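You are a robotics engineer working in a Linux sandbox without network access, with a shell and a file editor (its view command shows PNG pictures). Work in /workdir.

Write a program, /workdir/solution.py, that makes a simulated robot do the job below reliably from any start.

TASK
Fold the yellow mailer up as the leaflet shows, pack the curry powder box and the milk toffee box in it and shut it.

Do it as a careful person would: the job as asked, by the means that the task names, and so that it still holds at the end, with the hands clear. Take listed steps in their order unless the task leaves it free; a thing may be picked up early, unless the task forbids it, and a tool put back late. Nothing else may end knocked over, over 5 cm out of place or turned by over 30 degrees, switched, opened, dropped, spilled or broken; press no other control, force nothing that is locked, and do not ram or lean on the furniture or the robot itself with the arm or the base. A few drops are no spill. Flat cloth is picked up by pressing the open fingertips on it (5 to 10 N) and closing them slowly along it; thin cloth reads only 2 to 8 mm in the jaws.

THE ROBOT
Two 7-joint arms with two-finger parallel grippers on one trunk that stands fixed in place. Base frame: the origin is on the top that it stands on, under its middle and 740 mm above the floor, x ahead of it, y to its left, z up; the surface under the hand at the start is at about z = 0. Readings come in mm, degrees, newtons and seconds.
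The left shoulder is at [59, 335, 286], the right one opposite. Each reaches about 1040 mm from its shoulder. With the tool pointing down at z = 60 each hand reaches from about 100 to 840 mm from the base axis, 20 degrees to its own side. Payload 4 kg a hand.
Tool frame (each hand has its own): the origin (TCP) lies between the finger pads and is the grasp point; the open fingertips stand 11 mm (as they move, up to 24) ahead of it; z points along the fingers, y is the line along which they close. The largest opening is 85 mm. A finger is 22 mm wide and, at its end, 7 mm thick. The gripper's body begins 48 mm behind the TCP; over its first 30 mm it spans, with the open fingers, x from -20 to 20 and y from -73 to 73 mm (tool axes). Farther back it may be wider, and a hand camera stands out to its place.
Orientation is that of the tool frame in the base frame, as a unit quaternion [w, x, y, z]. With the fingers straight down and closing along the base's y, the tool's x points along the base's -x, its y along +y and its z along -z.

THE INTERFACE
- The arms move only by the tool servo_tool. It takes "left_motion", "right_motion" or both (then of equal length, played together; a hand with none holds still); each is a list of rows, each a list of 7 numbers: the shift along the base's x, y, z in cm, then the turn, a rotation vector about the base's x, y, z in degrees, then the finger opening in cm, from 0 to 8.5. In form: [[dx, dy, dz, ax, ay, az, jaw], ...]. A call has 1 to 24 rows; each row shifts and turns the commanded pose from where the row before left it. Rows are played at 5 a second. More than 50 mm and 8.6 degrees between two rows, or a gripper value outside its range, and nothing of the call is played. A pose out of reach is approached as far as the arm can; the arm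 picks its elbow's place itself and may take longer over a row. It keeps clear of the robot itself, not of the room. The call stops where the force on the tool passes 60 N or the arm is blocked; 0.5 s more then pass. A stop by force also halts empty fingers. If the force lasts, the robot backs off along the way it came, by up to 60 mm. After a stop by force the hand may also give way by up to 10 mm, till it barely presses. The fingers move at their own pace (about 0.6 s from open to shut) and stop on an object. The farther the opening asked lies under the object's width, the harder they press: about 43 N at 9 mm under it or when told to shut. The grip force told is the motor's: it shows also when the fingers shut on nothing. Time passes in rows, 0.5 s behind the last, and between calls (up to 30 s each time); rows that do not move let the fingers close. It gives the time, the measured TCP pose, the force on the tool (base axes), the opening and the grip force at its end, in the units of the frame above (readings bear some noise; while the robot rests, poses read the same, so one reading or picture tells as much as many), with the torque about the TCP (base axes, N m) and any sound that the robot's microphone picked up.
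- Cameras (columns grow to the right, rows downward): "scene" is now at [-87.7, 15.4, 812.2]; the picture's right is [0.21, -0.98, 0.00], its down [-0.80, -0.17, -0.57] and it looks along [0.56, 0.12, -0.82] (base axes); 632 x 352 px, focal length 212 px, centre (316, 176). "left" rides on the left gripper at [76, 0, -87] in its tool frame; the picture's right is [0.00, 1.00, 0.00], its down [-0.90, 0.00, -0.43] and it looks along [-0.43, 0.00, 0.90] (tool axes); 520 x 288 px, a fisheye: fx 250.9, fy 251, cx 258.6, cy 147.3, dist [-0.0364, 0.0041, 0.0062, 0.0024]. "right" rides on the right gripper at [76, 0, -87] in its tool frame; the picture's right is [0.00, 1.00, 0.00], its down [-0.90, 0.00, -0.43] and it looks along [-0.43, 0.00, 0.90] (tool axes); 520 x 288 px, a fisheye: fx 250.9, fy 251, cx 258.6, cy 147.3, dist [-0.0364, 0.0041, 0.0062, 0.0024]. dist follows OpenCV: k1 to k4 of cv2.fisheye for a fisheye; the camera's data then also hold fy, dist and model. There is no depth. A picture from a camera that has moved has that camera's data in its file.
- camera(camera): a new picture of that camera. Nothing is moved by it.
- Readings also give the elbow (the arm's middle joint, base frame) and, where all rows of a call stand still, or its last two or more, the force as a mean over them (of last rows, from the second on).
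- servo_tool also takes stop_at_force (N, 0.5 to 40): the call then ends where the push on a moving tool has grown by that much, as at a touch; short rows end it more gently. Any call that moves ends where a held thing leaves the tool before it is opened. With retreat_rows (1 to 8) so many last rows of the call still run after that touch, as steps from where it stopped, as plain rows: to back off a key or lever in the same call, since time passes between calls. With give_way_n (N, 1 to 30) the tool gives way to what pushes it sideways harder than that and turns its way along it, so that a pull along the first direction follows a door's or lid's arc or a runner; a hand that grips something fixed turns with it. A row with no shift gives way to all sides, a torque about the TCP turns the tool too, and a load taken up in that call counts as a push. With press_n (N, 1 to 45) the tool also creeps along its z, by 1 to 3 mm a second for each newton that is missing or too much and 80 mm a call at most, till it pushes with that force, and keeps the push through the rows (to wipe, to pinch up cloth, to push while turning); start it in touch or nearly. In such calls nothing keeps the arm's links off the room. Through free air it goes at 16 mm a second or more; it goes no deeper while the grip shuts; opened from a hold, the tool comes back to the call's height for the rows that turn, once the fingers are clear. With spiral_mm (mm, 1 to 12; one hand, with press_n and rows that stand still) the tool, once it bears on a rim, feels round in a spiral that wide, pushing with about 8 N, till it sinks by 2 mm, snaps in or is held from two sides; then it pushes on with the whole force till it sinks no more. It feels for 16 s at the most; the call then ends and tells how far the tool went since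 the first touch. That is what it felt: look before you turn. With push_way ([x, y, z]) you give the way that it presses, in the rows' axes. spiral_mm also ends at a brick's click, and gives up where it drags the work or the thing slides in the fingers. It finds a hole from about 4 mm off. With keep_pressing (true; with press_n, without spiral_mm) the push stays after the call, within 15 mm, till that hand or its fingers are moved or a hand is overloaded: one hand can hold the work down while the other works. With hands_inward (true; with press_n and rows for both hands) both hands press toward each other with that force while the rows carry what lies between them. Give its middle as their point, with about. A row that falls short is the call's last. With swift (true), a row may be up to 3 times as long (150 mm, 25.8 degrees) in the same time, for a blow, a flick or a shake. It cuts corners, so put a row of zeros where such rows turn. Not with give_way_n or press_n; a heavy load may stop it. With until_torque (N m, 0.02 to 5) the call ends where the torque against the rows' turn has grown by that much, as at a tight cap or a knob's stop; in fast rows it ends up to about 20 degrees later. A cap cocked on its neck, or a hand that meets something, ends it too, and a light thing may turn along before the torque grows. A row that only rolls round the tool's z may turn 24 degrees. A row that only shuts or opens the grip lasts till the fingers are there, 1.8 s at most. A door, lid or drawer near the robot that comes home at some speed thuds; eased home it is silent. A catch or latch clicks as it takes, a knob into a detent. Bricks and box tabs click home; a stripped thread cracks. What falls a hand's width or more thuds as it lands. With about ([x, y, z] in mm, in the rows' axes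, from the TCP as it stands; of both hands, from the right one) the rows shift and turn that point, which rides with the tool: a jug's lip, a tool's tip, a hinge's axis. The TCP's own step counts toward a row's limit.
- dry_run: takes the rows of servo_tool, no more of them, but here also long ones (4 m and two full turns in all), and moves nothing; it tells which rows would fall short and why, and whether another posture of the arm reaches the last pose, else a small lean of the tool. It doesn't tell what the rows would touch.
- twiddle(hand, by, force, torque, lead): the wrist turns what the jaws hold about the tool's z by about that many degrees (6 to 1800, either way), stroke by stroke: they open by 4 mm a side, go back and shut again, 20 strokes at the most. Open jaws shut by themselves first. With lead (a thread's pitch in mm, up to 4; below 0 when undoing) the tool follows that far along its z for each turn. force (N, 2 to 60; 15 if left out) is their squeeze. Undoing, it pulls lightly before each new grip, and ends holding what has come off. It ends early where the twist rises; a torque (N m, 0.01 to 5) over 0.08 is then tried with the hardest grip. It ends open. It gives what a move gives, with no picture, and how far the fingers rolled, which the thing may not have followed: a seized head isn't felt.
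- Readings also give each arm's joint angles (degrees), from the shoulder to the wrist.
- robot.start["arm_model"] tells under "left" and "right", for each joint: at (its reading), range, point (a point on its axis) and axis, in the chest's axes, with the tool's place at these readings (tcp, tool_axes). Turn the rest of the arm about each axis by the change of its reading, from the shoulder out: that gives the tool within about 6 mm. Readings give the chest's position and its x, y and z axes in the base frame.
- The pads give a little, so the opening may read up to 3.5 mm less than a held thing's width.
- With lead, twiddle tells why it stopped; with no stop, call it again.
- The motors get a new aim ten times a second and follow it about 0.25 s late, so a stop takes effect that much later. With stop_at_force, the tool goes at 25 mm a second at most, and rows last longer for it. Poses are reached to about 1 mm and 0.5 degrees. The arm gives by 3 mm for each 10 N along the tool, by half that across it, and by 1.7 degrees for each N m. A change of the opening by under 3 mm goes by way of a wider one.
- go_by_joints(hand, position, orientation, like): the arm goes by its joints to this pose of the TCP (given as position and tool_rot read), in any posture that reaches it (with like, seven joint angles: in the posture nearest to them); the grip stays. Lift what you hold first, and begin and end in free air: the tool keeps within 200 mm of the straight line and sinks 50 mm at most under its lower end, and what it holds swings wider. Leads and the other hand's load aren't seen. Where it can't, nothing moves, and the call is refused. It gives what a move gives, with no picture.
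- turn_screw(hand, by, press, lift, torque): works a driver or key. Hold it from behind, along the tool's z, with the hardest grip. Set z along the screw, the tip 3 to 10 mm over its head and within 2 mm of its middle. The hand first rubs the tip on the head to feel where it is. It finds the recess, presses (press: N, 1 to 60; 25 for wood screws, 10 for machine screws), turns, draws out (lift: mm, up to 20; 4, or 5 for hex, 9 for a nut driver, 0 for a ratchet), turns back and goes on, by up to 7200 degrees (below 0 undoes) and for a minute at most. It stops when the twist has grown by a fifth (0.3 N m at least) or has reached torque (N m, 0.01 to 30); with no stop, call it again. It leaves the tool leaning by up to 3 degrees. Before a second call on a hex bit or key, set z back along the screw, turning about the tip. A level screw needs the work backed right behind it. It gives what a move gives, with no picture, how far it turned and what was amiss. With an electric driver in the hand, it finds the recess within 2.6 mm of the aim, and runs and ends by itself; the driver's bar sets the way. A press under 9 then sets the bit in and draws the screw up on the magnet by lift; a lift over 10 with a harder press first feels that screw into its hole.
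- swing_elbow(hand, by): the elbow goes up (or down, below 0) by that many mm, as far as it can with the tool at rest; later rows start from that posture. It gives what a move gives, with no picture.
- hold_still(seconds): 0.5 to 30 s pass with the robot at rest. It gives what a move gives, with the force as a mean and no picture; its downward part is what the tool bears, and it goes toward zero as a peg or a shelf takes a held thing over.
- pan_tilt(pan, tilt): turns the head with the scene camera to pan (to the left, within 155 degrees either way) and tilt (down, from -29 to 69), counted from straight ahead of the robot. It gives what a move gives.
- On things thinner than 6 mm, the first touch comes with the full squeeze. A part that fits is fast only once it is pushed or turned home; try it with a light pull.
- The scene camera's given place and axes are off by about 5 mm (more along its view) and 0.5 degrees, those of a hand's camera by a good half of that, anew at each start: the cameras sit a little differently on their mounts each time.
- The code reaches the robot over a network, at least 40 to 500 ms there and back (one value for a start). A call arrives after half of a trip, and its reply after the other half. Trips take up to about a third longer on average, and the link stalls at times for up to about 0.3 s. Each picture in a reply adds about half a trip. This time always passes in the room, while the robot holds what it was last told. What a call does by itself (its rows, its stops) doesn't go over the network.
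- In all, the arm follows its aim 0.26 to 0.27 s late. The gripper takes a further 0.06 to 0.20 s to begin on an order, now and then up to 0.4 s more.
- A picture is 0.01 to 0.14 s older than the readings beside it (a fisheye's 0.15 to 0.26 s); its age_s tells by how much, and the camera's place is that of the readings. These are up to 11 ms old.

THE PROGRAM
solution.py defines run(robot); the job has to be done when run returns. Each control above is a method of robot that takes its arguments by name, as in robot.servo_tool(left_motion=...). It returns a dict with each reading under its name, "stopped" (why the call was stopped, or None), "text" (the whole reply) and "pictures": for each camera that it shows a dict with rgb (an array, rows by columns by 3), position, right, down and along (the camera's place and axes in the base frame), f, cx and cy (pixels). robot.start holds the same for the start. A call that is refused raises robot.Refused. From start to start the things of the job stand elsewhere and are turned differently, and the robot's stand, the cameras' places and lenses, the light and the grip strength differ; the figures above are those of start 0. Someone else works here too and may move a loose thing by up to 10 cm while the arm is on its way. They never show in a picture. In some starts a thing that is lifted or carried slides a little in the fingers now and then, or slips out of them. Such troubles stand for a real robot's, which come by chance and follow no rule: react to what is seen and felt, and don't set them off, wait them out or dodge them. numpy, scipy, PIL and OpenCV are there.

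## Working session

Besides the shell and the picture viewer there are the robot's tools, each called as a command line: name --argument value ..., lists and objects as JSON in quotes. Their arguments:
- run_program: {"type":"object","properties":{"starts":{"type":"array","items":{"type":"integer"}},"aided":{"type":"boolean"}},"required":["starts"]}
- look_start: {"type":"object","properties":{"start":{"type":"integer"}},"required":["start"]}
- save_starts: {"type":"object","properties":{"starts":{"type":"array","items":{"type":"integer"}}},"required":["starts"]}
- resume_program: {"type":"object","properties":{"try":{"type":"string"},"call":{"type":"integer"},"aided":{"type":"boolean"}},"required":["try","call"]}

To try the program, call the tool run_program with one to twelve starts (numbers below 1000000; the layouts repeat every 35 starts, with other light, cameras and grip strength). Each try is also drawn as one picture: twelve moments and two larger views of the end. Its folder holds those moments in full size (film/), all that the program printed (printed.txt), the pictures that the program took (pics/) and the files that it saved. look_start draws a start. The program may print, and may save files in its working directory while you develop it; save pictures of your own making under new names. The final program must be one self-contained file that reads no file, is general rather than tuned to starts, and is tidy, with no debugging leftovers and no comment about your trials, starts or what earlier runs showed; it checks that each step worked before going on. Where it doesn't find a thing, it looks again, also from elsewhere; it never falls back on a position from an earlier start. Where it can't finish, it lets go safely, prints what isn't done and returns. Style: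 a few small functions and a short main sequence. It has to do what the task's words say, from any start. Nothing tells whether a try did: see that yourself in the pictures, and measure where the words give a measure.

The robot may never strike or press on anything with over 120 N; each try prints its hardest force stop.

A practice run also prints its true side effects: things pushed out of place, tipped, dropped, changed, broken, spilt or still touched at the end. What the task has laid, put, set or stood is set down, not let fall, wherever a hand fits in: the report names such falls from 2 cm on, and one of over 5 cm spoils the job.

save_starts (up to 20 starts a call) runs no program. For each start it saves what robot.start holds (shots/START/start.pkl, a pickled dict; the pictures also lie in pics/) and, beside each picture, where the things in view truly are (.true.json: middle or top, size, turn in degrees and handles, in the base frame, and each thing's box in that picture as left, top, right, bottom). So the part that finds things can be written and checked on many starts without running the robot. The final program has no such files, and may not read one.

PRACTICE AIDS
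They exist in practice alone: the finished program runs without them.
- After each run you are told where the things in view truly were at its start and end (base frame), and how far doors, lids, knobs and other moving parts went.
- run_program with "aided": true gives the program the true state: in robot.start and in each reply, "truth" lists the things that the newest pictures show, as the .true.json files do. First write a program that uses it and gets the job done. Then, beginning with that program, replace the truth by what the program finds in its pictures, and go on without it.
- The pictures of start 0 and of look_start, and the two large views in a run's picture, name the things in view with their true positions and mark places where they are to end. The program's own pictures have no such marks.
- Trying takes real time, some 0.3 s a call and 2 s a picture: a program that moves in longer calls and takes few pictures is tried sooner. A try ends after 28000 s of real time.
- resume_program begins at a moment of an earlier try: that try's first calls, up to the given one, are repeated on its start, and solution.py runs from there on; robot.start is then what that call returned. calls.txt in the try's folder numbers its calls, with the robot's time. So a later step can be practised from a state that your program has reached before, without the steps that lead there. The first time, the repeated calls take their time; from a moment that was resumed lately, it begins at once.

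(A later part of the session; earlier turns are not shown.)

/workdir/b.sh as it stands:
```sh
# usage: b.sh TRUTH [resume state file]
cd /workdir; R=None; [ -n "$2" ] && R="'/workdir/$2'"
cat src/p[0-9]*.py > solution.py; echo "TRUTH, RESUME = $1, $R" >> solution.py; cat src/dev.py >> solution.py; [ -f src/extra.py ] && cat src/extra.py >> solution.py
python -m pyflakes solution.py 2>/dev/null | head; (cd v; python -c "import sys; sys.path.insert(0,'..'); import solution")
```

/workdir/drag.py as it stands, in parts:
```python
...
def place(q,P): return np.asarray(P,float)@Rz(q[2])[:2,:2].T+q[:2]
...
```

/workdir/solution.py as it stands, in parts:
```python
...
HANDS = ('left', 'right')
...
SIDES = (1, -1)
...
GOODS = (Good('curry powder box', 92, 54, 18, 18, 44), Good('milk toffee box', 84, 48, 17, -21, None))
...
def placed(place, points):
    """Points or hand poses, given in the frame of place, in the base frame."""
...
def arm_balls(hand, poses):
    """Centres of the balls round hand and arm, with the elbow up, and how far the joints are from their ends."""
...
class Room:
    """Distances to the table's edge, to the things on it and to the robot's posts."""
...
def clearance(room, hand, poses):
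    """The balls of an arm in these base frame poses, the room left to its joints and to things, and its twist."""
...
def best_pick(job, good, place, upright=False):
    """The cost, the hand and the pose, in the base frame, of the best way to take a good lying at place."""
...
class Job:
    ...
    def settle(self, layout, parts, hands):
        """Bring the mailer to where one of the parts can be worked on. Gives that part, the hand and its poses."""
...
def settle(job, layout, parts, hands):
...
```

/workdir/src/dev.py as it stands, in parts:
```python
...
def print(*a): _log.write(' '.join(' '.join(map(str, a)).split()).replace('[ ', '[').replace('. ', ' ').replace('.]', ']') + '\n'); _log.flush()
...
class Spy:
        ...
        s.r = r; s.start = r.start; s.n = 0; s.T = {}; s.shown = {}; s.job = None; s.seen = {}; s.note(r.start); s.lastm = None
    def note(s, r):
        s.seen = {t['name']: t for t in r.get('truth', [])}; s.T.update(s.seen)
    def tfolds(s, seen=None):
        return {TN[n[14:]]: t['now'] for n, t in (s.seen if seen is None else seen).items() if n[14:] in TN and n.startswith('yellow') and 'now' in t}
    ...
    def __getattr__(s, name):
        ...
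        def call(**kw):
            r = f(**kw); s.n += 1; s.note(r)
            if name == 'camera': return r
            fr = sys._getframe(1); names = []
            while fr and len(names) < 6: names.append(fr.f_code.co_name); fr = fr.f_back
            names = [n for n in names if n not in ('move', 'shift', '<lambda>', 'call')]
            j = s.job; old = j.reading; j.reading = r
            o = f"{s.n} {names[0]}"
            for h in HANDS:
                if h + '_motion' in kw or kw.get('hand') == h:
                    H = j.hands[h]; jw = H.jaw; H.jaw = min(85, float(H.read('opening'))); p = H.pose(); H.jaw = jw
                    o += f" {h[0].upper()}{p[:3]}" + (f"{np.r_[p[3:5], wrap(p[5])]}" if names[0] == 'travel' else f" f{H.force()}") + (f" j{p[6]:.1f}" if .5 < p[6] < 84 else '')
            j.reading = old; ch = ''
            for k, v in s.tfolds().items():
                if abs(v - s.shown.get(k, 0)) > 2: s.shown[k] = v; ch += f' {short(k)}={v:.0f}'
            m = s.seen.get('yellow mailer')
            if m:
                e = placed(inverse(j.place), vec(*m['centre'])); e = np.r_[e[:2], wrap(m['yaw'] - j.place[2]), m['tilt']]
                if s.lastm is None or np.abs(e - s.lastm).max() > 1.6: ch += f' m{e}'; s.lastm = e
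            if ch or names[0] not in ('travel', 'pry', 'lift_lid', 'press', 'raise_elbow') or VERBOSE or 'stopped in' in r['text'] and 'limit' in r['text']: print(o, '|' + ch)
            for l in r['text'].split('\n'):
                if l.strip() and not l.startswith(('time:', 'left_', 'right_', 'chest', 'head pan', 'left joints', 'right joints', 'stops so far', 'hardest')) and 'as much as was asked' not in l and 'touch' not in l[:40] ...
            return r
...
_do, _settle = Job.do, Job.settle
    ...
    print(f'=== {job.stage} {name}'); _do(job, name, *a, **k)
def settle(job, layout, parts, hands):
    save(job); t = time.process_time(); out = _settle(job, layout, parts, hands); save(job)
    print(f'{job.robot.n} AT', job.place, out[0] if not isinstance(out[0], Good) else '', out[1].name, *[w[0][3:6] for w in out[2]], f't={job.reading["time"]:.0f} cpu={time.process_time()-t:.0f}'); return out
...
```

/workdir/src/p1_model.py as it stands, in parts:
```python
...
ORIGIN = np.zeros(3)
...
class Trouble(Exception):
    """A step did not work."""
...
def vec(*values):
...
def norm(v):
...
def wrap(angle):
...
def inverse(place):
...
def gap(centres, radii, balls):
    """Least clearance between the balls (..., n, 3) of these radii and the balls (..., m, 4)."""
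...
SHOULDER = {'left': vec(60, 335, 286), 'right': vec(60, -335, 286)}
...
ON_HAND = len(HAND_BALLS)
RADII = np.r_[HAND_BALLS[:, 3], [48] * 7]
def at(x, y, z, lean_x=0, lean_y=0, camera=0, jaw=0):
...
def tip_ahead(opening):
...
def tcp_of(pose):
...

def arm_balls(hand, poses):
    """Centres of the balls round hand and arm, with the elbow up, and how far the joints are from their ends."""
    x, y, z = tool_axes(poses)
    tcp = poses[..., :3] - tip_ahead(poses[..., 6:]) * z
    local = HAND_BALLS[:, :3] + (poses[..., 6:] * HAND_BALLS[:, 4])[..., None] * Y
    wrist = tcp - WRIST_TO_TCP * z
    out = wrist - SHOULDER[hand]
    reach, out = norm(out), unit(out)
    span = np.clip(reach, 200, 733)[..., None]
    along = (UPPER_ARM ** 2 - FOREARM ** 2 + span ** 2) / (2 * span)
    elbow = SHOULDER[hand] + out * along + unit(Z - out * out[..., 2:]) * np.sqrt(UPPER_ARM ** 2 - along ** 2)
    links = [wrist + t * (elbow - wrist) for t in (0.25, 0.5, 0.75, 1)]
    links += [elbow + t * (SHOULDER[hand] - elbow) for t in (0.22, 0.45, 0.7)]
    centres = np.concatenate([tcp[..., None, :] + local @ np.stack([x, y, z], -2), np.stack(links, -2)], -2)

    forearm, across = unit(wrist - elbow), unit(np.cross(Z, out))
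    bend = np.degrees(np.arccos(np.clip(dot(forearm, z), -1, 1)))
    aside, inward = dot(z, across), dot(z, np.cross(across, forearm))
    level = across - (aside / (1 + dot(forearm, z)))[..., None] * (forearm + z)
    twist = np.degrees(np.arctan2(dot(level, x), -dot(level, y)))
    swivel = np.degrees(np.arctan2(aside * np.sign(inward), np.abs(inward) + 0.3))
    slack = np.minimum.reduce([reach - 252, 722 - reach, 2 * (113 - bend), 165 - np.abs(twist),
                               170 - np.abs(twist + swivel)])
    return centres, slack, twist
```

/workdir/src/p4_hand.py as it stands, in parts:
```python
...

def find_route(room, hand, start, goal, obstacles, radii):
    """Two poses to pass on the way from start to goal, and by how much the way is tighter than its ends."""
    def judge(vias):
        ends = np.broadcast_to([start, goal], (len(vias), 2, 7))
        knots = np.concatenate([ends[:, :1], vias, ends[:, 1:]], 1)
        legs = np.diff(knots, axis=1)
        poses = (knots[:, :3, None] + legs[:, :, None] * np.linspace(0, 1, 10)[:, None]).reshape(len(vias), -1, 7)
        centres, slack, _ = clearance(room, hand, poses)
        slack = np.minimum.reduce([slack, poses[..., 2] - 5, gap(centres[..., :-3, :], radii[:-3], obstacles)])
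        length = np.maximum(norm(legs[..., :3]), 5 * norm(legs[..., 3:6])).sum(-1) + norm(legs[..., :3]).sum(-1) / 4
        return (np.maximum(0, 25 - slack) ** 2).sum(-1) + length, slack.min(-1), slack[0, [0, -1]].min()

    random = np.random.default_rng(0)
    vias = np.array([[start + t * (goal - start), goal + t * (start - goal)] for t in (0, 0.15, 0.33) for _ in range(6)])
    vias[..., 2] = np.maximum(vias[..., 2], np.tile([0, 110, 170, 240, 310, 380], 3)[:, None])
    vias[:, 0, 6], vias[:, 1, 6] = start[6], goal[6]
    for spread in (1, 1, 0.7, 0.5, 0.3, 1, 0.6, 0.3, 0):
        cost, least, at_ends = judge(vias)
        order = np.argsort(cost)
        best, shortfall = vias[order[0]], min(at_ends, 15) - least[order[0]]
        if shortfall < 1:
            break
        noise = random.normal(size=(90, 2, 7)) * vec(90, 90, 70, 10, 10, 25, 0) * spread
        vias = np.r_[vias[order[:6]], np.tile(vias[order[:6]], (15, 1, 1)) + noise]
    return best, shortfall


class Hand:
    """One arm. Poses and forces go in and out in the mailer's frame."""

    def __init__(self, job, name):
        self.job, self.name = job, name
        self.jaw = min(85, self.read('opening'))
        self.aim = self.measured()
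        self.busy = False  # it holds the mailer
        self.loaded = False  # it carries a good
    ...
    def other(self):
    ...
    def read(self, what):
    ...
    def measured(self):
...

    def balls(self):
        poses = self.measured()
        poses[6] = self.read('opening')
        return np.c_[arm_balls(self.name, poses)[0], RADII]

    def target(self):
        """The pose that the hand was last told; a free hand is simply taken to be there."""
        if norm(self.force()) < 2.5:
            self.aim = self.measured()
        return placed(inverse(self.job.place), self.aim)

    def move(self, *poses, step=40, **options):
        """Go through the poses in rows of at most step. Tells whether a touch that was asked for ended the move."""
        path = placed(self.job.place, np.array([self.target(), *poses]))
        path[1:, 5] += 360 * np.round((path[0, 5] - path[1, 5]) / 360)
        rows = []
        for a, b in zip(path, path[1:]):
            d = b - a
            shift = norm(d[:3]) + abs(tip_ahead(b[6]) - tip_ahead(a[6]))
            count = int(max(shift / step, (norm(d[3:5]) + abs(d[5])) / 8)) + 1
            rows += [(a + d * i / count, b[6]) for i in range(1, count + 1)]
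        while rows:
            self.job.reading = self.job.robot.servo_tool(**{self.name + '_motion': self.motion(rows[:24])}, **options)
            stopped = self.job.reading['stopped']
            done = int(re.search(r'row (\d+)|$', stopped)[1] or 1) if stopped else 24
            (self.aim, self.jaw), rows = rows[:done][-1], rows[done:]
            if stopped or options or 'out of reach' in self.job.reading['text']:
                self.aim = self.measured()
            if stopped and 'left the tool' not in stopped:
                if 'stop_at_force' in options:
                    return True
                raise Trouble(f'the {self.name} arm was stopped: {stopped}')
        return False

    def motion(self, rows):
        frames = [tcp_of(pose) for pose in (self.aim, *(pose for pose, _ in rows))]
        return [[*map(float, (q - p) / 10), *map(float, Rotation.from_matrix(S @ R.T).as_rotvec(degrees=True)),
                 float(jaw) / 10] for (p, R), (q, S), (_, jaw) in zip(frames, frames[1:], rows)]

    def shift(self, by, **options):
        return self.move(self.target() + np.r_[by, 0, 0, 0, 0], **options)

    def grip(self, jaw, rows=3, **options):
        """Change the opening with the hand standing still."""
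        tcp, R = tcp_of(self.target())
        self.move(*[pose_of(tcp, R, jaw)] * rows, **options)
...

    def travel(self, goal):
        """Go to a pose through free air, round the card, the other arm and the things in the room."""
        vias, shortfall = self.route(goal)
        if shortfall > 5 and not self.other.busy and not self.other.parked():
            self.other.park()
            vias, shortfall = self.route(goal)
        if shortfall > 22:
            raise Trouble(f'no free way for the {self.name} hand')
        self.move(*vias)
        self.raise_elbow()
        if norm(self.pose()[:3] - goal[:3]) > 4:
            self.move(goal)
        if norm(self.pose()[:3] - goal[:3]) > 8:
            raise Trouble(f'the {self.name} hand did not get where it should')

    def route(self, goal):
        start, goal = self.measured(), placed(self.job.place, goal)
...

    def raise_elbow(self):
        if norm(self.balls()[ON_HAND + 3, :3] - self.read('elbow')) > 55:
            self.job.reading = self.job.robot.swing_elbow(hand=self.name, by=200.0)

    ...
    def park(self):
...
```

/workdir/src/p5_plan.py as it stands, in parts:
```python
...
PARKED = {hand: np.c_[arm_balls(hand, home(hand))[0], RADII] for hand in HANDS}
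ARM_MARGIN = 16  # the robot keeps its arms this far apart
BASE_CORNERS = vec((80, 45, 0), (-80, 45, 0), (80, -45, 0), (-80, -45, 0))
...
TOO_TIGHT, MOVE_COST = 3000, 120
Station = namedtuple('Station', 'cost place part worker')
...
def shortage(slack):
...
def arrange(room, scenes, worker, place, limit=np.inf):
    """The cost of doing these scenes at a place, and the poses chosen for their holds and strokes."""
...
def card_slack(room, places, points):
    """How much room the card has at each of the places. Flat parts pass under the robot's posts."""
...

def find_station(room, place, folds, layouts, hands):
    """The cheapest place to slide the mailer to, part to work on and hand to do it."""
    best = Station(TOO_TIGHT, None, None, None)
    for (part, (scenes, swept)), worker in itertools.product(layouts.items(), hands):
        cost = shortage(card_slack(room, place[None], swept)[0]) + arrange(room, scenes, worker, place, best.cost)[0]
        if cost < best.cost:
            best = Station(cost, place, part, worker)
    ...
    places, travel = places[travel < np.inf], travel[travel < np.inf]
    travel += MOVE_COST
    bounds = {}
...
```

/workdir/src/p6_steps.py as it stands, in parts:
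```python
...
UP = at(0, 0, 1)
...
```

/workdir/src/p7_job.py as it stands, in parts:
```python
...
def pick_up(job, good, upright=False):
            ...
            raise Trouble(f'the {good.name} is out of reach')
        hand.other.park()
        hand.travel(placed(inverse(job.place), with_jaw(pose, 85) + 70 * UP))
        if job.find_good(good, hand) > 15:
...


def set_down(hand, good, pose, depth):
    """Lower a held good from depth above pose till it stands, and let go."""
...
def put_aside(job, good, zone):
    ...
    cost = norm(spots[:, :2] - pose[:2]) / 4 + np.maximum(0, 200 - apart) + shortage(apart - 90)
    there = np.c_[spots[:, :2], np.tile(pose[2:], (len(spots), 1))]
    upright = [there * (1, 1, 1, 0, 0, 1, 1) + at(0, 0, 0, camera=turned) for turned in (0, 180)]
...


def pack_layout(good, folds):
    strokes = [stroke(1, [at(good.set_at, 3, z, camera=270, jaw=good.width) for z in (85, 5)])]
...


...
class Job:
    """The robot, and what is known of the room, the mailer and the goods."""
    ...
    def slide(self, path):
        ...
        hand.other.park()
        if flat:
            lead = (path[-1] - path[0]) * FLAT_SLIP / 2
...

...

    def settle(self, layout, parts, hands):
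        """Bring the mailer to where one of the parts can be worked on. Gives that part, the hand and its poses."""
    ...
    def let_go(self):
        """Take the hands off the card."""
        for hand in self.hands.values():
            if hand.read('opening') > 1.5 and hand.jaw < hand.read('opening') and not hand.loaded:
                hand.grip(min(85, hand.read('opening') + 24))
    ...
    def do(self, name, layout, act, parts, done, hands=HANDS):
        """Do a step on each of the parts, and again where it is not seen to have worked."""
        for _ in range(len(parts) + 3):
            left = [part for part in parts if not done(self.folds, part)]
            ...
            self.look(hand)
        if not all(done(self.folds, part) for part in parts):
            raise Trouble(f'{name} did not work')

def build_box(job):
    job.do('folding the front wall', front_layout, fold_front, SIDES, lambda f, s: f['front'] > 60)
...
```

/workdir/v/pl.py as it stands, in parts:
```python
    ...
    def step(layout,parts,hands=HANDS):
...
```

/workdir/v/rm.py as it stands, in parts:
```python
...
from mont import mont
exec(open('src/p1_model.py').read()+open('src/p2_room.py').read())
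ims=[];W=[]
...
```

```bash
cd /workdir && ls runs/065_start12 runs/065_start12/film | head -60; sed -n 72,80p runs/065_start12/calls.txt | cut -c1-400; echo; tail -4 runs/065_start24/calls.txt | cut -c1-600; head -30 runs/065_start25/log.txt | cut -c1-200
```

```text
runs/065_start12:
calls.txt
film
film.png
good053.pkl
log.txt
look020.pkl
look048.pkl
look074.pkl
look086.pkl
look098.pkl
look110.pkl
look123.pkl
look135.pkl
pics
printed.txt
solution.py
state012.pkl
state048.pkl
state074.pkl
state086.pkl
state098.pkl
state110.pkl
state123.pkl
survey.pkl

runs/065_start12/film:
00_0s.png
01_18s.png
02_38s.png
03_51s.png
04_77s.png
05_106s.png
06_137s.png
07_162s.png
08_202s.png
09_230s.png
10_273s.png
11_305s.png
72 162.0 s swing_elbow
73 162.2 s camera
74 162.5 s camera
75 168.3 s servo_tool
76 171.4 s servo_tool
77 173.8 s swing_elbow
78 174.7 s servo_tool
79 176.1 s servo_tool
80 177.0 s servo_tool

95 229.6 s swing_elbow
96 229.9 s camera
97 230.4 s camera
98 234.7 s servo_tool
1 travel L[149 680 334][-0 0 75] | m[536 473 155 0]
5 true_survey |
7 true_survey |
9 true_survey |
=== 1 folding the front wall
13 travel L[-256 -80 85][-6 30 -80] | m[0 0 0 0]
16 pick_up L[-257 -79 14] f[0 -0 -1] |
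17 grip L[-257 -83 8] f[-1 1 3] j53.4 |
18 pick_up L[-255 -84 35] f[1 -1 -1] j53.4 |
>> left hand out of reach, approached as far as the arm can: row 9 (row 9: joint 6, 7 at its end (1 is at the shoulder); short by 11.0 mm and 2.0 degrees
Traceback (most recent call last):
  File "solution.py", line 1360, in run
    try: _run(Spy(robot))
         ~~~~^^^^^^^^^^^^
  File "solution.py", line 1258, in run
    build_box(job)
    ~~~~~~~~~^^^^^
  File "solution.py", line 1229, in build_box
    job.do('folding the front wall', front_layout, fold_front, SIDES, lambda f, s: f['front'] > 60)
    ~~~~~~^^^^^^^^^^^^^^^^^^^^^^^^^^^^^^^^^^^^^^^^^^^^^^^^^^^^^^^^^^^^^^^^^^^^^^^^^^^^^^^^^^^^^^^^^
  File "solution.py", line 1342, in do
    print(f'=== {job.stage} {name}'); _do(job, name, *a, **k)
                                      ~~~^^^^^^^^^^^^^^^^^^^^
  File "solution.py", line 1217, in do
    part, hand, ways = self.settle(layout, left, hands)
                       ~~~~~~~~~~~^^^^^^^^^^^^^^^^^^^^^
  File "solution.py", line 1344, in settle
    save(job); t = time.process_time(); out = _settle(job, layout, parts, hands); save(job)
                                              ~~~~~~~^^^^^^^^^^^^^^^^^^^^^^^^^^^
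  File "solution.py", line 1194, in settle
```

```bash
cd /workdir && python mont.py v/m.png 2 1 runs/065_start12/film/07_162s.png runs/065_start12/film/08_202s.png runs/065_start12/film/10_273s.png runs/065_start24/film/11*.png; python - <<'E'
import pickle
S=pickle.load(open('shots/0/start.pkl','rb'))
print(S.keys()); 
import pprint; pprint.pprint(S['arm_model'],width=200)
print(S['text'])
E
```

```text
dict_keys(['stopped', 'text', 'time', 'left_position', 'left_tool_rot', 'left_ft_force', 'left_ft_torque', 'left_opening', 'left_grip_force', 'left_joint angles', 'left_elbow', 'right_position', 'right_tool_rot', 'right_ft_force', 'right_ft_torque', 'right_opening', 'right_grip_force', 'right_joint angles', 'right_elbow', 'chest position', 'chest axes', 'head pan, tilt', 'pictures', 'arm_model'])
{'left': {'at': [-11.62, 10.22, 27.35, 89.49, -4.73, 81.43, -140.68],
          'axis': [[0.0, 0.0, -1.0], [-0.2014, 0.9795, 0.0], [0.1738, 0.0358, 0.9841], [-0.6218, 0.779, 0.0815], [0.7652, 0.6264, -0.1489], [-0.6334, 0.7738, -0.0001], [0.0001, 0.0, -1.0]],
          'point': [[60.0, 330.0, -128.3], [58.9, 335.3, 0.0], [94.2, 349.0, 207.1], [134.7, 351.6, 413.6], [298.2, 477.2, 382.0], [379.4, 543.4, 366.3], [379.5, 543.3, 198.8]],
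          'range': [[-175.0, 175.0], [-126.0, 126.0], [-175.0, 175.0], [2.0, 145.0], [-175.0, 175.0], [-117.0, 117.0], [-175.0, 175.0]],
          'slides': [False, False, False, False, False, False, False],
          'tcp': [379.5, 543.3, 56.8],
          'tool_axes': [[-1.0, 0.0003, -0.0001], [0.0003, 1.0, 0.0], [0.0001, 0.0, -1.0]]},
 'right': {'at': [20.53, 30.62, 61.01, 76.67, -26.48, 87.53, -142.08],
           'axis': [[0.0, 0.0, 1.0], [-0.3507, 0.9365, 0.0], [-0.477, -0.1786, -0.8606], [0.5349, 0.7179, -0.4455], [-0.7886, 0.6135, 0.0418], [0.6141, 0.7892, 0.0], [-0.0011, 0.0008, 1.0]],
           'point': [[60.0, -330.0, -128.3], [61.9, -335.0, 0.0], [164.5, -303.4, 181.1], [268.2, -261.3, 359.3], [436.0, -384.6, 347.7], [519.6, -449.4, 343.3], [519.9, -449.4, 175.8]],
           'range': [[-175.0, 175.0], [-126.0, 126.0], [-175.0, 175.0], [2.0, 145.0], [-175.0, 175.0], [-117.0, 117.0], [-175.0, 175.0]],
           'slides': [False, False, False, False, False, False, False],
           'tcp': [520.1, -449.5, 33.8],
           'tool_axes': [[-1.0, -0.0006, -0.0011], [-0.0006, 1.0, -0.0008], [0.0011, -0.0008, -1.0]]}}
time: 0.0
left_position: [379.7, 543.1, 342.6]
left_tool_rot: [0.0, 0.0, 1.0, 0.0]
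left_ft_force: [-0.4, -0.4, 0.4]
left_ft_torque: [0.02, 0.01, 0.0]
left_opening: 85.4
left_grip_force: 0.0
left_joint angles: [-11.6, 10.2, 27.3, 89.5, -4.7, 81.4, -140.7]
left_elbow: [132.1, 352.6, 698.3]
right_position: [519.9, -449.7, 319.5]
right_tool_rot: [0.001, 0.0, 1.0, 0.0]
right_ft_force: [0.6, 0.7, -1.2]
right_ft_torque: [-0.01, 0.01, -0.02]
right_opening: 85.3
right_grip_force: 0.1
right_joint angles: [20.5, 30.6, 61.0, 76.7, -26.5, 87.5, -142.1]
right_elbow: [267.3, -263.7, 646.1]
chest position: [0.1, 0.1, 285.7]
chest axes: [[1.0, -0.0004, 0.0], [0.0004, 1.0, 0.0], [0.0, 0.0, 1.0]]
head pan, tilt: [12.0, 55.2]
```

View /workdir/v/m.png

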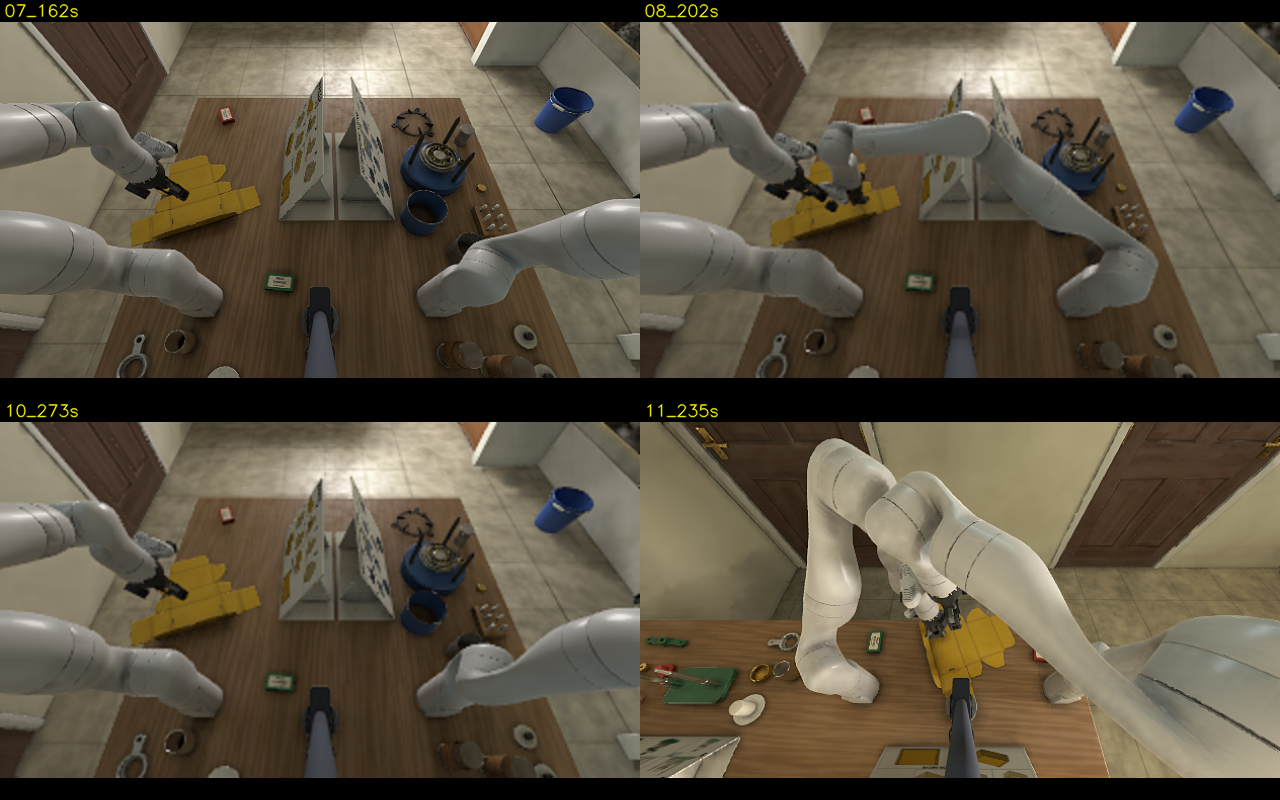

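```bash
cd /workdir && cat > src/extra.py <<'E'
def _run(robot):
    job = Job(robot); job.place = ORIGIN
    R = job.hands['right']; L = job.hands['left']
    def dry(h, *poses):
        h.aim = h.measured(); rows = [(p, p[6]) for p in poses]
        t = time.time(); r = robot.r.dry_run(**{h.name + '_motion': h.motion(rows)})
        print('DRY', {k: v for k, v in r.items() if k not in ('truth',)}, time.time() - t)
    a = R.measured()
    print(a, L.measured(), L.read('elbow'), L.balls()[ON_HAND + 3], R.read('elbow'), R.balls()[ON_HAND + 3], R.read('joint angles'))
    dry(R, a + 20 * UP)
    dry(R, a + 20 * UP, L.measured() + 50 * UP, a, a + 900 * UP, a)
    dry(R, at(300, -100, 200, camera=a[5]), at(100, -50, 200, camera=a[5]), at(20, -30, 200, camera=a[5]))
E
ls runs/065_start24/state*; ./b.sh True runs/065_start24/state087.pkl
```

```text
runs/065_start24/state012.pkl
runs/065_start24/state041.pkl
runs/065_start24/state079.pkl
runs/065_start24/state087.pkl
```

resume_program --try "065_start24" --call 97 --aided true

```text
start 24: the program ran to its end; ended at 239 s after 3 calls; force stops 0; side effects: parcel is still touched; picture: runs/066_start24/film.png
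truly, at the start (base frame, mm): yellow mailer middle [183.0, 21.0, 2.0], turned 95.0 degrees; curry powder box middle [-1.0, -167.0, 9.0], turned 172.0 degrees; yellow mailer inside top [179.0, 20.0, 3.0], turned 95.0 degrees; milk toffee box middle [161.0, 282.0, 9.0], turned -178.0 degrees; yellow mailer left front ear middle [274.0, -79.0, 2.0], turned to -0.0 degrees (shut 90.0, open 0.0); yellow mailer front wall middle [265.0, 28.0, 2.0], turned to 0.0 degrees (shut 90.0, open 0.0); yellow mailer left outer wall middle [194.0, -98.0, 2.0], turned to -0.0 degrees (shut 90.0, open 0.0); yellow mailer left wall top middle [198.0, -132.0, 2.0], turned to -0.0 degrees (shut 90.0, open 0.0); yellow mailer right front ear middle [253.0, 135.0, 2.0], turned to -0.0 degrees (shut 90.0, open 0.0); yellow mailer left inner wall middle [201.0, -164.0, 2.0], turned to -0.0 degrees (shut 90.0, open 0.0); yellow mailer right outer wall middle [172.0, 139.0, 2.0], turned to -0.0 degrees (shut 90.0, open 0.0); yellow mailer left back ear middle [113.0, -94.0, 2.0], turned to 0.0 degrees (shut 90.0, open 0.0); yellow mailer right inner wall middle [166.0, 206.0, 2.0], turned to -0.0 degrees (shut 90.0, open 0.0); yellow mailer back wall middle [101.0, 13.0, 2.0], turned to -0.0 degrees (shut 90.0, open 0.0); yellow mailer right wall top middle [169.0, 173.0, 2.0], turned to -0.0 degrees (shut 90.0, open 0.0)
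truly, at the end (base frame, mm): yellow mailer middle [204.0, 62.0, 2.0], turned -161.0 degrees; curry powder box middle [202.0, -299.0, 9.0], turned 172.0 degrees; yellow mailer inside top [205.0, 58.0, 3.0], turned -161.0 degrees; milk toffee box middle [230.0, 332.0, 9.0], turned -178.0 degrees; yellow mailer left outer wall middle [316.0, 101.0, 2.0], turned to 0.1 degrees (shut 90.0, open 0.0); yellow mailer left front ear middle [285.0, 155.0, 29.0], turned to -0.3 degrees (shut 90.0, open 0.0); yellow mailer front wall middle [183.0, 120.0, 30.0], turned to 70.7 degrees (shut 90.0, open 0.0); yellow mailer left back ear middle [332.0, 21.0, 2.0], turned to 0.1 degrees (shut 90.0, open 0.0); yellow mailer back wall middle [231.0, -16.0, 2.0], turned to 0.0 degrees (shut 90.0, open 0.0); yellow mailer left wall top middle [348.0, 112.0, 2.0], turned to -0.0 degrees (shut 90.0, open 0.0); yellow mailer left inner wall middle [379.0, 123.0, 2.0], turned to -0.0 degrees (shut 90.0, open 0.0); yellow mailer left lid wing middle [351.0, -59.0, 2.0], turned to 0.1 degrees (shut 90.0, open 0.0); yellow mailer lid middle [257.0, -92.0, 2.0], turned to -0.0 degrees (shut 90.0, open 0.0); yellow mailer right front ear middle [82.0, 84.0, 29.0], turned to -0.3 degrees (shut 90.0, open 0.0); yellow mailer right outer wall middle [91.0, 22.0, 2.0], turned to 0.1 degrees (shut 90.0, open 0.0); yellow mailer right back ear middle [129.0, -50.0, 2.0], turned to 0.1 degrees (shut 90.0, open 0.0)
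truly, parts that move: yellow mailer left front ear turns from 90 (shut) to 0 (open) degrees: -0 at the start, -8.9 to -0 on the way, -0.3 at the end; yellow mailer front wall turns from 90 (shut) to 0 (open) degrees: 0 at the start, 0 to 140 on the way, 70.7 at the end; yellow mailer left outer wall turns from 90 (shut) to 0 (open) degrees: -0 at the start, -0 to 0.2 on the way, 0.1 at the end; yellow mailer left wall top turns from 90 (shut) to 0 (open) degrees: -0 at the start, -0 to -0 on the way, -0 at the end; yellow mailer right front ear turns from 90 (shut) to 0 (open) degrees: -0 at the start, -8.9 to -0 on the way, -0.3 at the end; yellow mailer left inner wall turns from 90 (shut) to 0 (open) degrees: -0 at the start, -0 to -0 on the way, -0 at the end; yellow mailer right outer wall turns from 90 (shut) to 0 (open) degrees: -0 at the start, -0 to 0.4 on the way, 0.1 at the end; yellow mailer left back ear turns from 90 (shut) to 0 (open) degrees: 0 at the start, 0 to 0.1 on the way, 0.1 at the end
```

```bash
cd /workdir && cat runs/066_start24/log.txt | cut -c1-900; cat runs/066_start24/calls.txt | tail -3
```

```text
[162 90 201 -14 11 154 85] [258 73 17 6 13 64 85] [219 156 636] [231 197 645 48] [128 -123 644] [70 -125 651 48] [73 31 -22 88 26 77 51]
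DRY {'stopped': None, 'text': 'every row is in reach', 'every row is in reach': '', 'pictures': {}} 1.9704675674438477
DRY {'stopped': None, 'text': 'right hand would fall short: row 2, 3, 4, 5 (row 2: the arm would meet the other arm; short by 150.0 mm and 73.0 degrees; another posture of the arm reaches the last pose)', 'right hand would fall short': 'row 2, 3, 4, 5 (row 2: the arm would meet the other arm; short by 150.0 mm and 73.0 degrees; another posture of the arm reaches the last pose)', 'pictures': {}} 1.1282553672790527
DRY {'stopped': None, 'text': "right hand would fall short: row 3 (row 3: the arm would meet the robot's body; short by 34.0 mm and 0.0 degrees; no clear posture reaches the last pose from here; it does with the tool turned by [7.0, 13.0, 0.0] degrees about the base axes)", 'right hand would fall short': "row 3 (row 3: the arm would meet the robot's body; short by 34.0 mm and 0.0 degrees; no clear posture reaches the last pose from here; it does with the tool turned by [7.0, 13.0, 0.0] degrees about the base axes)", 'pictures': {}} 0.5539171695709229
END cpu 3
98 238.3 s dry_run
99 238.7 s dry_run
100 239.1 s dry_run
```

```bash
cd /workdir && cat v/pl.py | head -30; cat > v/t1.py <<'E'
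import sys,os; sys.path.insert(0,'..')
import pickle, numpy as np
from solution import *
import builtins; print=builtins.print
S=pickle.load(open('../runs/065_start25/state012.pkl','rb')); room=Room(*S['room']); print(S['place'],S['goods'])
class J: pass
job=J(); job.room=room; job.hands={'left':'left','right':'right'}
g=GOODS[0]; c,h,p=best_pick(job,g,S['goods'][g.name]); print(c,h,p, arm_balls(h,p)[1:])
import cv2
im=np.where(room.table,120,0).astype(np.uint8); im[room.heights>0]=255
cv2.imwrite('m.png',cv2.resize(im[::-1,::-1],None,fx=4,fy=4,interpolation=0))
E
cd v && python t1.py; cat ../runs/065_start25/calls.txt | tail -8
```

```text
import sys,pickle,time,numpy as np
np.set_printoptions(precision=0,suppress=True,linewidth=200)
exec(''.join(open(f'src/{n}.py').read() for n in 'p1_model p2_room p4_hand p5_plan p6_steps p7_job'.split()))
P={0:(608,417,174),25:(536,473,155),24:(183,21,95),19:(83,163,-78)}
def sim(s):
    room=Room(*pickle.load(open(f'v/room{s}.pkl','rb'))); place=vec(*P[s]); f=dict.fromkeys(CREASES,0.)
    def step(layout,parts,hands=HANDS):
        nonlocal place
        t=time.time(); L={p:layout(p,f) for p in parts}; t1=time.time()
        try: st=find_station(room,place,f,L,hands)
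        except Trouble as e: print(layout.__name__,'FAIL',round(time.time()-t,1)); return parts[0]
        t2=time.time(); c,ways=arrange(room,L[st.part][0],st.worker,st.place); path=find_path(room,place,st.place,f)
        print(f'{layout.__name__[:-7]:6s} {str(st.part)[:18]:18s} {st.worker:5s} {st.place} cost {st.cost:.0f} own {c:.0f} steps {len(path)} t {t1-t:.1f} {t2-t1:.1f} {time.time()-t2:.1f} hold {ways[0][0][3:6]}',flush=True); place=st.place
        return st.part
    step(front_layout,SIDES); f['front']=75
    step(lid_layout,SIDES); f.update(back=34,lid=16)
    step(back_layout,SIDES); f.update(back=70)
    E=[(n,k) for n in('front ear','back ear') for k in SIDES]
    while E: e=step(ear_layout,E); E.remove(e); f[e]=80
    S=list(SIDES)
    while S:
        k=step(side_layout,S); S.remove(k); f.update({('outer',k):42,('inner',k):18}); step(roll_layout,[k]); f.update({('outer',k):90,('top',k):82,('inner',k):97,'front':90,'back':83,('front ear',k):90,('back ear',k):90})
    step(pack_layout,[GOODS[0]],['left']); step(pack_layout,[GOODS[1]],['right'])
    S=list(SIDES)
    while S: k=step(wing_layout,S); S.remove(k); f['wing',k]=88
    step(tuck_layout,SIDES); f.update(tuck=53,lid=6); step(shut_layout,[1])
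for s in sys.argv[1:]: print('start',s); sim(int(s))
[536. 473. 155.] {'curry powder box': array([804., 441., -89.]), 'milk toffee box': array([228., 382.,  88.])}
145.33333333333331 left [804. 441.   7.  -8. -29.  75.  54.] (np.float64(18.650099325285055), np.float64(58.811155118745084))
13 40.5 s servo_tool
14 40.7 s camera
15 42.6 s servo_tool
16 44.5 s servo_tool
17 46.6 s servo_tool
18 47.7 s servo_tool
19 53.3 s servo_tool
20 56.1 s servo_tool
```

View /workdir/runs/065_start25/film.png

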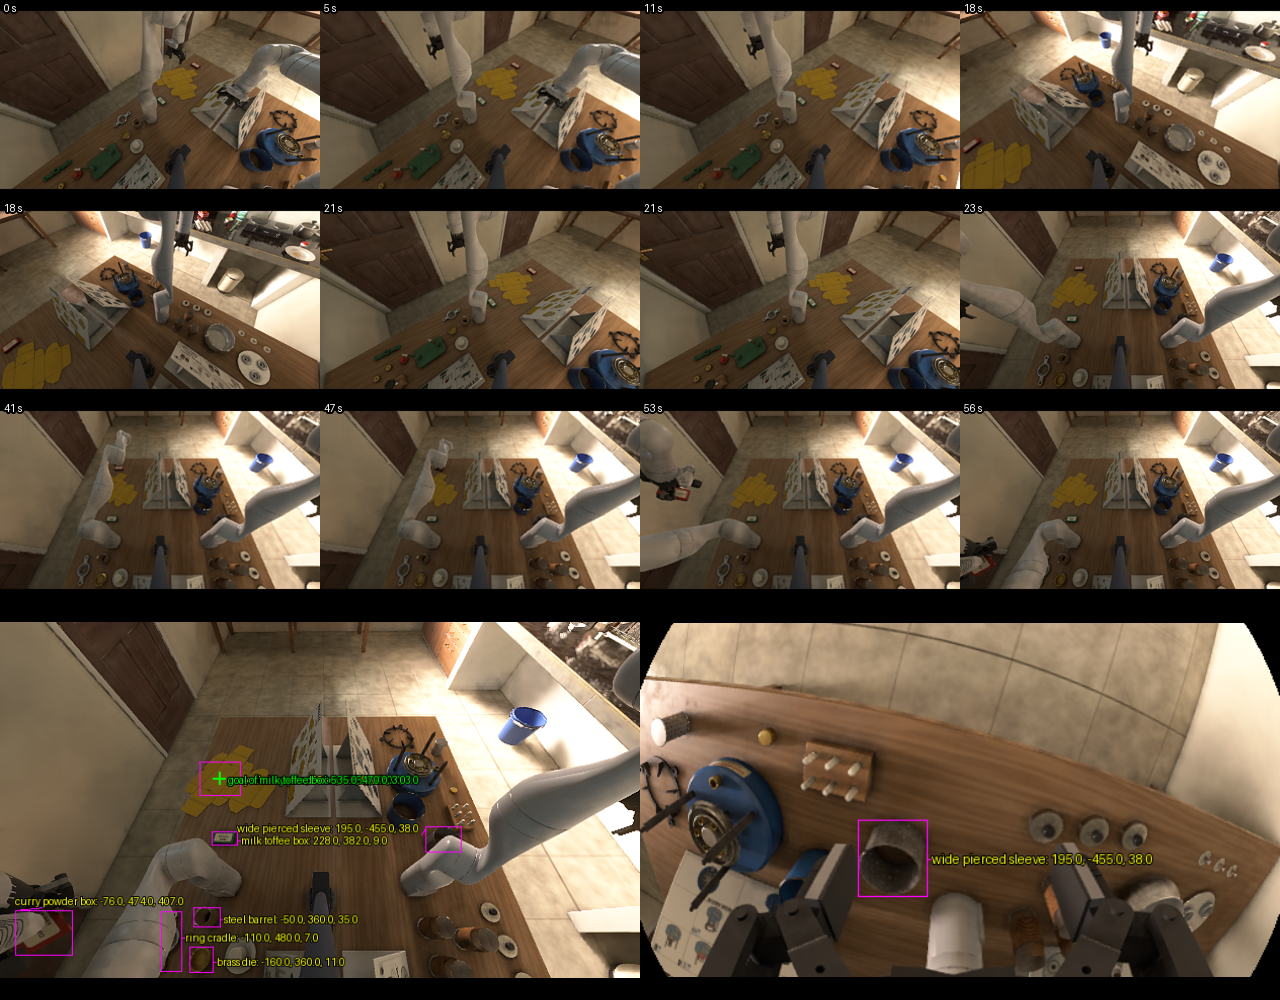

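```bash
cd /workdir && cat > v/t1.py <<'E'
import sys,os; sys.path.insert(0,'..')
import pickle, numpy as np
import solution as so
from solution import *
import builtins; print=builtins.print
S=pickle.load(open('../runs/065_start25/state012.pkl','rb')); room=Room(*S['room'])
class R: start=pickle.load(open('../shots/25/start.pkl','rb'))
job=Job(R); job.room=room; job.place=S['place']; job.goods={g:S['goods'][g.name] for g in GOODS}
g=GOODS[0]; c,h,p=best_pick(job,g,S['goods'][g.name])
so.pick_up=lambda j,g:(h,p)
def sd(hand,good,pose,d):
    q=placed(job.place,pose); print('spot',q, clearance(room,'left',q)[1:]); 
so.set_down=sd
job.slide=lambda path: (print(path), sys.exit())
job.settle(front_layout,SIDES,HANDS)
E
cd v && python t1.py
```

```text
Traceback (most recent call last):
  File "/workdir/v/t1.py", line 8, in <module>
    job=Job(R); job.room=room; job.place=S['place']; job.goods={g:S['goods'][g.name] for g in GOODS}
  File "/workdir/v/../solution.py", line 1353, in init
    S = pickle.load(open(RESUME, 'rb')); robot.n = S['n']; robot.T = {**S['T'], **robot.T}; job.skip_to = S['stage']
                                                                                  ^^^^^^^
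AttributeError: type object 'R' has no attribute 'T'
```

```bash
cd /workdir && rm src/extra.py; ./b.sh True; cd v && python t1.py 2>&1 | tail -12
```

```text
Traceback (most recent call last):
  File "/workdir/v/t1.py", line 15, in <module>
    job.settle(front_layout,SIDES,HANDS)
    ~~~~~~~~~~^^^^^^^^^^^^^^^^^^^^^^^^^^
  File "/workdir/v/../solution.py", line 1344, in settle
    save(job); t = time.process_time(); out = _settle(job, layout, parts, hands); save(job)
    ~~~~^^^^^
  File "/workdir/v/../solution.py", line 1347, in save
    pickle.dump(dict(n=job.robot.n, stage=job.stage, place=job.place, folds=job.folds, goods={g.name: p for g, p in job.goods.items()}, room=(job.room.table, job.room.heights), jaws={h: H.jaw for h, H in job.hands.items()}, T=job.robot.T, mounts=getattr(job, 'mounts', None)), open(f'state{job.robot.n:03d}.pkl', 'wb'))
                       ^^^^^^^^^^^
AttributeError: type object 'R' has no attribute 'n'
```

```bash
cd /workdir/v && sed -i 's/^job.settle(front_layout/so._settle(job,front_layout/' t1.py && python t1.py 2>&1 | tail -12
```

```text
spot [-340.  510.    7.   -8.  -29.   75.   54.] (np.float64(30.104335791442992), np.float64(-96.01592593892548))
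```

```bash
cd /workdir && python - <<'E'
import re
p='src/p4_hand.py'; s=open(p).read()
a=s.index('def find_route'); b=s.index('class Hand:')
s=s[:a]+'''def find_route(room, hand, start, goal, obstacles, radii, margin):
    """Two poses to pass on the way from start to goal, and by how much that way is too tight."""
    def judge(vias):
        ends = np.broadcast_to([start, goal], (len(vias), 2, 7))
        knots = np.concatenate([ends[:, :1], vias, ends[:, 1:]], 1)
        legs = np.diff(knots, axis=1)
        poses = (knots[:, :3, None] + legs[:, :, None] * np.linspace(0, 1, 10)[:, None]).reshape(len(vias), -1, 7)
        centres, slack, _ = clearance(room, hand, poses)
        slack = np.minimum.reduce([slack, poses[..., 2] - 5, gap(centres[..., :-3, :], radii[:-3], obstacles)])
        wanted = np.minimum(margin, np.minimum(*[slack[0, i] + norm(poses[..., :3] - poses[0, i, :3]) / 4 for i in (0, -1)]))
        length = np.maximum(norm(legs[..., :3]), 5 * norm(legs[..., 3:6])).sum(-1) + norm(legs[..., :3]).sum(-1) / 4
        return (np.maximum(0, wanted - slack) ** 2).sum(-1), length, (np.minimum(wanted, 0) - slack).max(-1)

    random = np.random.default_rng(margin)
    vias = np.array([[start + t * (goal - start), goal + t * (start - goal)] for t in (0, 0.15, 0.33) for _ in range(6)])
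    vias[..., 2] = np.maximum(vias[..., 2], np.tile([0, 110, 170, 240, 310, 380], 3)[:, None])
    vias[:, 0, 6], vias[:, 1, 6] = start[6], goal[6]
    for spread in (1, 1, 0.7, 0.5, 0.3, 1, 0.6, 0.3, 0):
        tight, length, shortfall = judge(vias)
        order = np.argsort(tight + length)
        best = vias[order[0]], shortfall[order[0]]
        if tight[order[0]] < 100:
            break
        noise = random.normal(size=(90, 2, 7)) * vec(90, 90, 70, 10, 10, 25, 0) * spread
        vias = np.r_[vias[order[:6]], np.tile(vias[order[:6]], (15, 1, 1)) + noise]
    return best


def rows_through(path, step, degrees):
    """Poses along the path no farther apart than this, each with the index of the pose that it leads to."""
    rows = []
    for index, (a, b) in enumerate(zip(path, path[1:])):
        d = b - a
        shift = norm(d[:3]) + abs(tip_ahead(b[6]) - tip_ahead(a[6]))
        count = int(max(shift / step, (norm(d[3:5]) + abs(d[5])) / degrees)) + 1
        rows += [(a + d * i / count, b[6], index) for i in range(1, count + 1)]
    return rows


'''+s[b:]
a=s.index('    def balls(self)'); b=s.index('    def target')
s=s[:a]+'''    def balls(self):
        pose = np.r_[self.measured()[:6], self.read('opening')]
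        return np.c_[arm_balls(self.name, pose, self.read('elbow'))[0], RADII]

'''+s[b:]
a=s.index('    def move(self'); b=s.index('    def shift')
s=s[:a]+'''    def move(self, *poses, step=40, **options):
        """Go through the poses in rows of at most step. Tells whether a touch that was asked for ended the move."""
        path = placed(self.job.place, np.array([self.target(), *poses]))
        path[1:, 5] += 360 * np.round((path[0, 5] - path[1, 5]) / 360)
        rows = rows_through(path, step, 8)
        while rows:
            self.job.reading = reading = self.job.robot.servo_tool(**self.motion(rows[:24]), **options)
            stopped = reading['stopped'] or ''
            short = re.search(r'row (\\d+): ([^;]*); short by ([\\d.]+) mm and ([\\d.]+)', reading['text'])
            last = short or re.search(r'row (\\d+)', stopped)
            done = int(last[1]) if last else 24
            (self.aim, self.jaw, _), rows = rows[:done][-1], rows[done:]
            if stopped or short or options:
                self.aim = self.measured()
            if short and max(float(short[3]), float(short[4])) > 5:
                raise Trouble(f'the {self.name} hand fell short: {short[2]}')
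            if stopped and 'left the tool' not in stopped:
                if 'stop_at_force' in options:
                    return True
                raise Trouble(f'the {self.name} arm was {stopped}')
            if rows and (stopped or short or options):
                rest = path[rows[0][2] + 1:]
                rest[:, 5] += 360 * np.round((self.aim[5] - rows[0][0][5]) / 360)
                path = np.r_[[self.aim], rest]
                rows = rows_through(path, step, 8)
        return False

    def motion(self, rows):
        frames = [tcp_of(pose) for pose in (self.aim, *(row[0] for row in rows))]
        return {f'{self.name}_motion': [
            np.r_[(q - p) / 10, Rotation.from_matrix(S @ R.T).as_rotvec(degrees=True), row[1] / 10].tolist()
            for (p, R), (q, S), row in zip(frames, frames[1:], rows)]}

'''+s[b:]
a=s.index('    def travel(self'); b=s.index('    def route(self')
s=s[:a]+'''    def travel(self, goal):
        """Go to a pose through free air, round the card, the other arm and the things in the room."""
        if not self.other.busy:
            self.other.park()
        self.raise_elbow()
        for margin in (20, 35, 50, 30, 65):
            path, shortfall = self.route(goal, margin)
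            self.aim, rows = path[0], rows_through(path, 200, 60)[:24]
            if shortfall < 7 and 'short' not in self.job.robot.dry_run(**self.motion(rows))['text']:
                break
        else:
            raise Trouble(f'no free way for the {self.name} hand')
        self.move(*placed(inverse(self.job.place), path))
        self.raise_elbow()

'''+s[b:]
s=s.replace("def route(self, goal):","def route(self, goal, margin):")
s=s.replace("""goal, obstacles, radii)
        return placed(inverse(self.job.place), np.array([start, *vias, goal])), shortfall""","""goal, obstacles, radii, margin)
        return np.array([start, *vias, goal]), shortfall""")
s=s.replace("if norm(self.balls()[ON_HAND + 3, :3] - self.read('elbow')) > 55:","if norm(arm_balls(self.name, self.measured())[0][ON_HAND + 3] - self.read('elbow')) > 45:")
open(p,'w').write(s)

p='src/p1_model.py'; s=open(p).read()
s=s.replace('def arm_balls(hand, poses):','def arm_balls(hand, poses, elbow=None):')
s=s.replace("with the elbow up, and","with the elbow up unless given, and")
s=s.replace("    elbow = SHOULDER[hand] + out","    if elbow is None:\n        elbow = SHOULDER[hand] + out")
open(p,'w').write(s)

p='src/p5_plan.py'; s=open(p).read()
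s=s.replace('def find_station(room, place, folds, layouts, hands):','def find_station(room, place, folds, layouts, hands, failed_at):')
s=s.replace('''    best = Station(TOO_TIGHT, None, None, None)
''','''    def dislike(places):
        return 200 * sum((norm(places[..., :2] - p[:2]) < 50) & (np.abs(wrap(places[..., 2] - p[2])) < 25) for p in failed_at)

    best = Station(TOO_TIGHT, None, None, None)
''')
s=s.replace('''        cost = shortage(card_slack(room, place[None], swept)[0]) + arrange(room, scenes, worker, place, best.cost)[0]
''','''        cost = dislike(place) + shortage(card_slack(room, place[None], swept)[0])
        cost += arrange(room, scenes, worker, place, best.cost)[0]
''')
s=s.replace("travel += MOVE_COST","travel += MOVE_COST + dislike(places)")
s=s.replace("ARM_MARGIN = 16 ","ARM_MARGIN = 22 ")
open(p,'w').write(s)

p='src/p7_job.py'; s=open(p).read()
a=s.index("    there = np.c_[spots"); b=s.index("def pack_layout")
s=s[:a]+'''    turned = placed(np.c_[np.zeros((7, 2)), np.arange(-90, 91, 30)], pose * (0, 0, 1, 1, 1, 1, 1))
    there = (turned[:, None] + np.pad(spots, ((0, 0), (0, 4)))).reshape(-1, 7)
    upright = [there * (1, 1, 1, 0, 0, 1, 1) + at(0, 0, 0, camera=camera) for camera in (0, 180)]
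    cost = np.tile(cost, len(turned)) + np.abs(there[:, 5] - pose[5]) / 3
    cost += shortage(clearance(room, hand.name, there)[1] - 10)
    cost += shortage(np.max([clearance(room, hand.name, poses)[1] for poses in upright], 0) - 10)
    job.goods[good] = there[cost.argmin(), [0, 1, 5]]
    set_down(hand, good, placed(inverse(job.place), there[cost.argmin()]), 25)


'''+s[b:]
s=s.replace("        hand.other.park()\n        hand.travel(placed(inverse(job.place), with_jaw","        hand.travel(placed(inverse(job.place), with_jaw")
s=s.replace("        hand.other.park()\n        if flat:","        if flat:")
s=s.replace("def settle(self, layout, parts, hands):","def settle(self, layout, parts, hands, failed_at):").replace("layouts, hands)\n        scenes","layouts, hands, failed_at)\n        scenes")
s=s.replace("if hand.read('opening') > 1.5 and hand.jaw < hand.read('opening') and not hand.loaded:","if hand.read('opening') > hand.jaw + 1.5 and not hand.loaded:")
a=s.index("        for _ in range(len(parts) + 3):"); b=s.index("        if not all(done")
s=s[:a]+'''        failed_at = []
        while len(failed_at) < 5:
            left = [part for part in parts if not done(self.folds, part)]
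            if not left:
                return
            part, hand = left[0], min(self.hands.values(), key=lambda h: norm(SHOULDER[h.name][:2] - self.place[:2]))
            try:
                part, hand, ways = self.settle(layout, left, hands, failed_at)
                act(self, part, hand, *ways)
            except Trouble as trouble:
                print(f'{name}: {trouble}')
            self.let_go()
            self.look(hand)
            if not done(self.folds, part):
                failed_at.append(self.place)
        raise Trouble(f'{name} did not work')


'''+s[s.index("def build_box"):]
open(p,'w').write(s)

p='src/dev.py'; s=open(p).read()
s=s.replace("def settle(job, layout, parts, hands):","def settle(job, *a):").replace("_settle(job, layout, parts, hands)","_settle(job, *a)")
s=s.replace("if name == 'camera': return r","""if name == 'dry_run' and 'short' in r['text']: print('   dry:', r['text'][:110])
            if name in ('camera', 'dry_run'): return r""")
s=s.replace("    def note(s, r):\n","    def note(s, r):\n        if 'truth' not in r: return\n")
open(p,'w').write(s)
E
./b.sh True; cd v; sed -i 's/SIDES,HANDS)/SIDES,HANDS,[])/' t1.py; python t1.py | tail
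```

```text
spot [740. 210.   7. -29.   8. -15.  54.] (np.float64(26.85164807134504), np.float64(-5.009616073311061))
```

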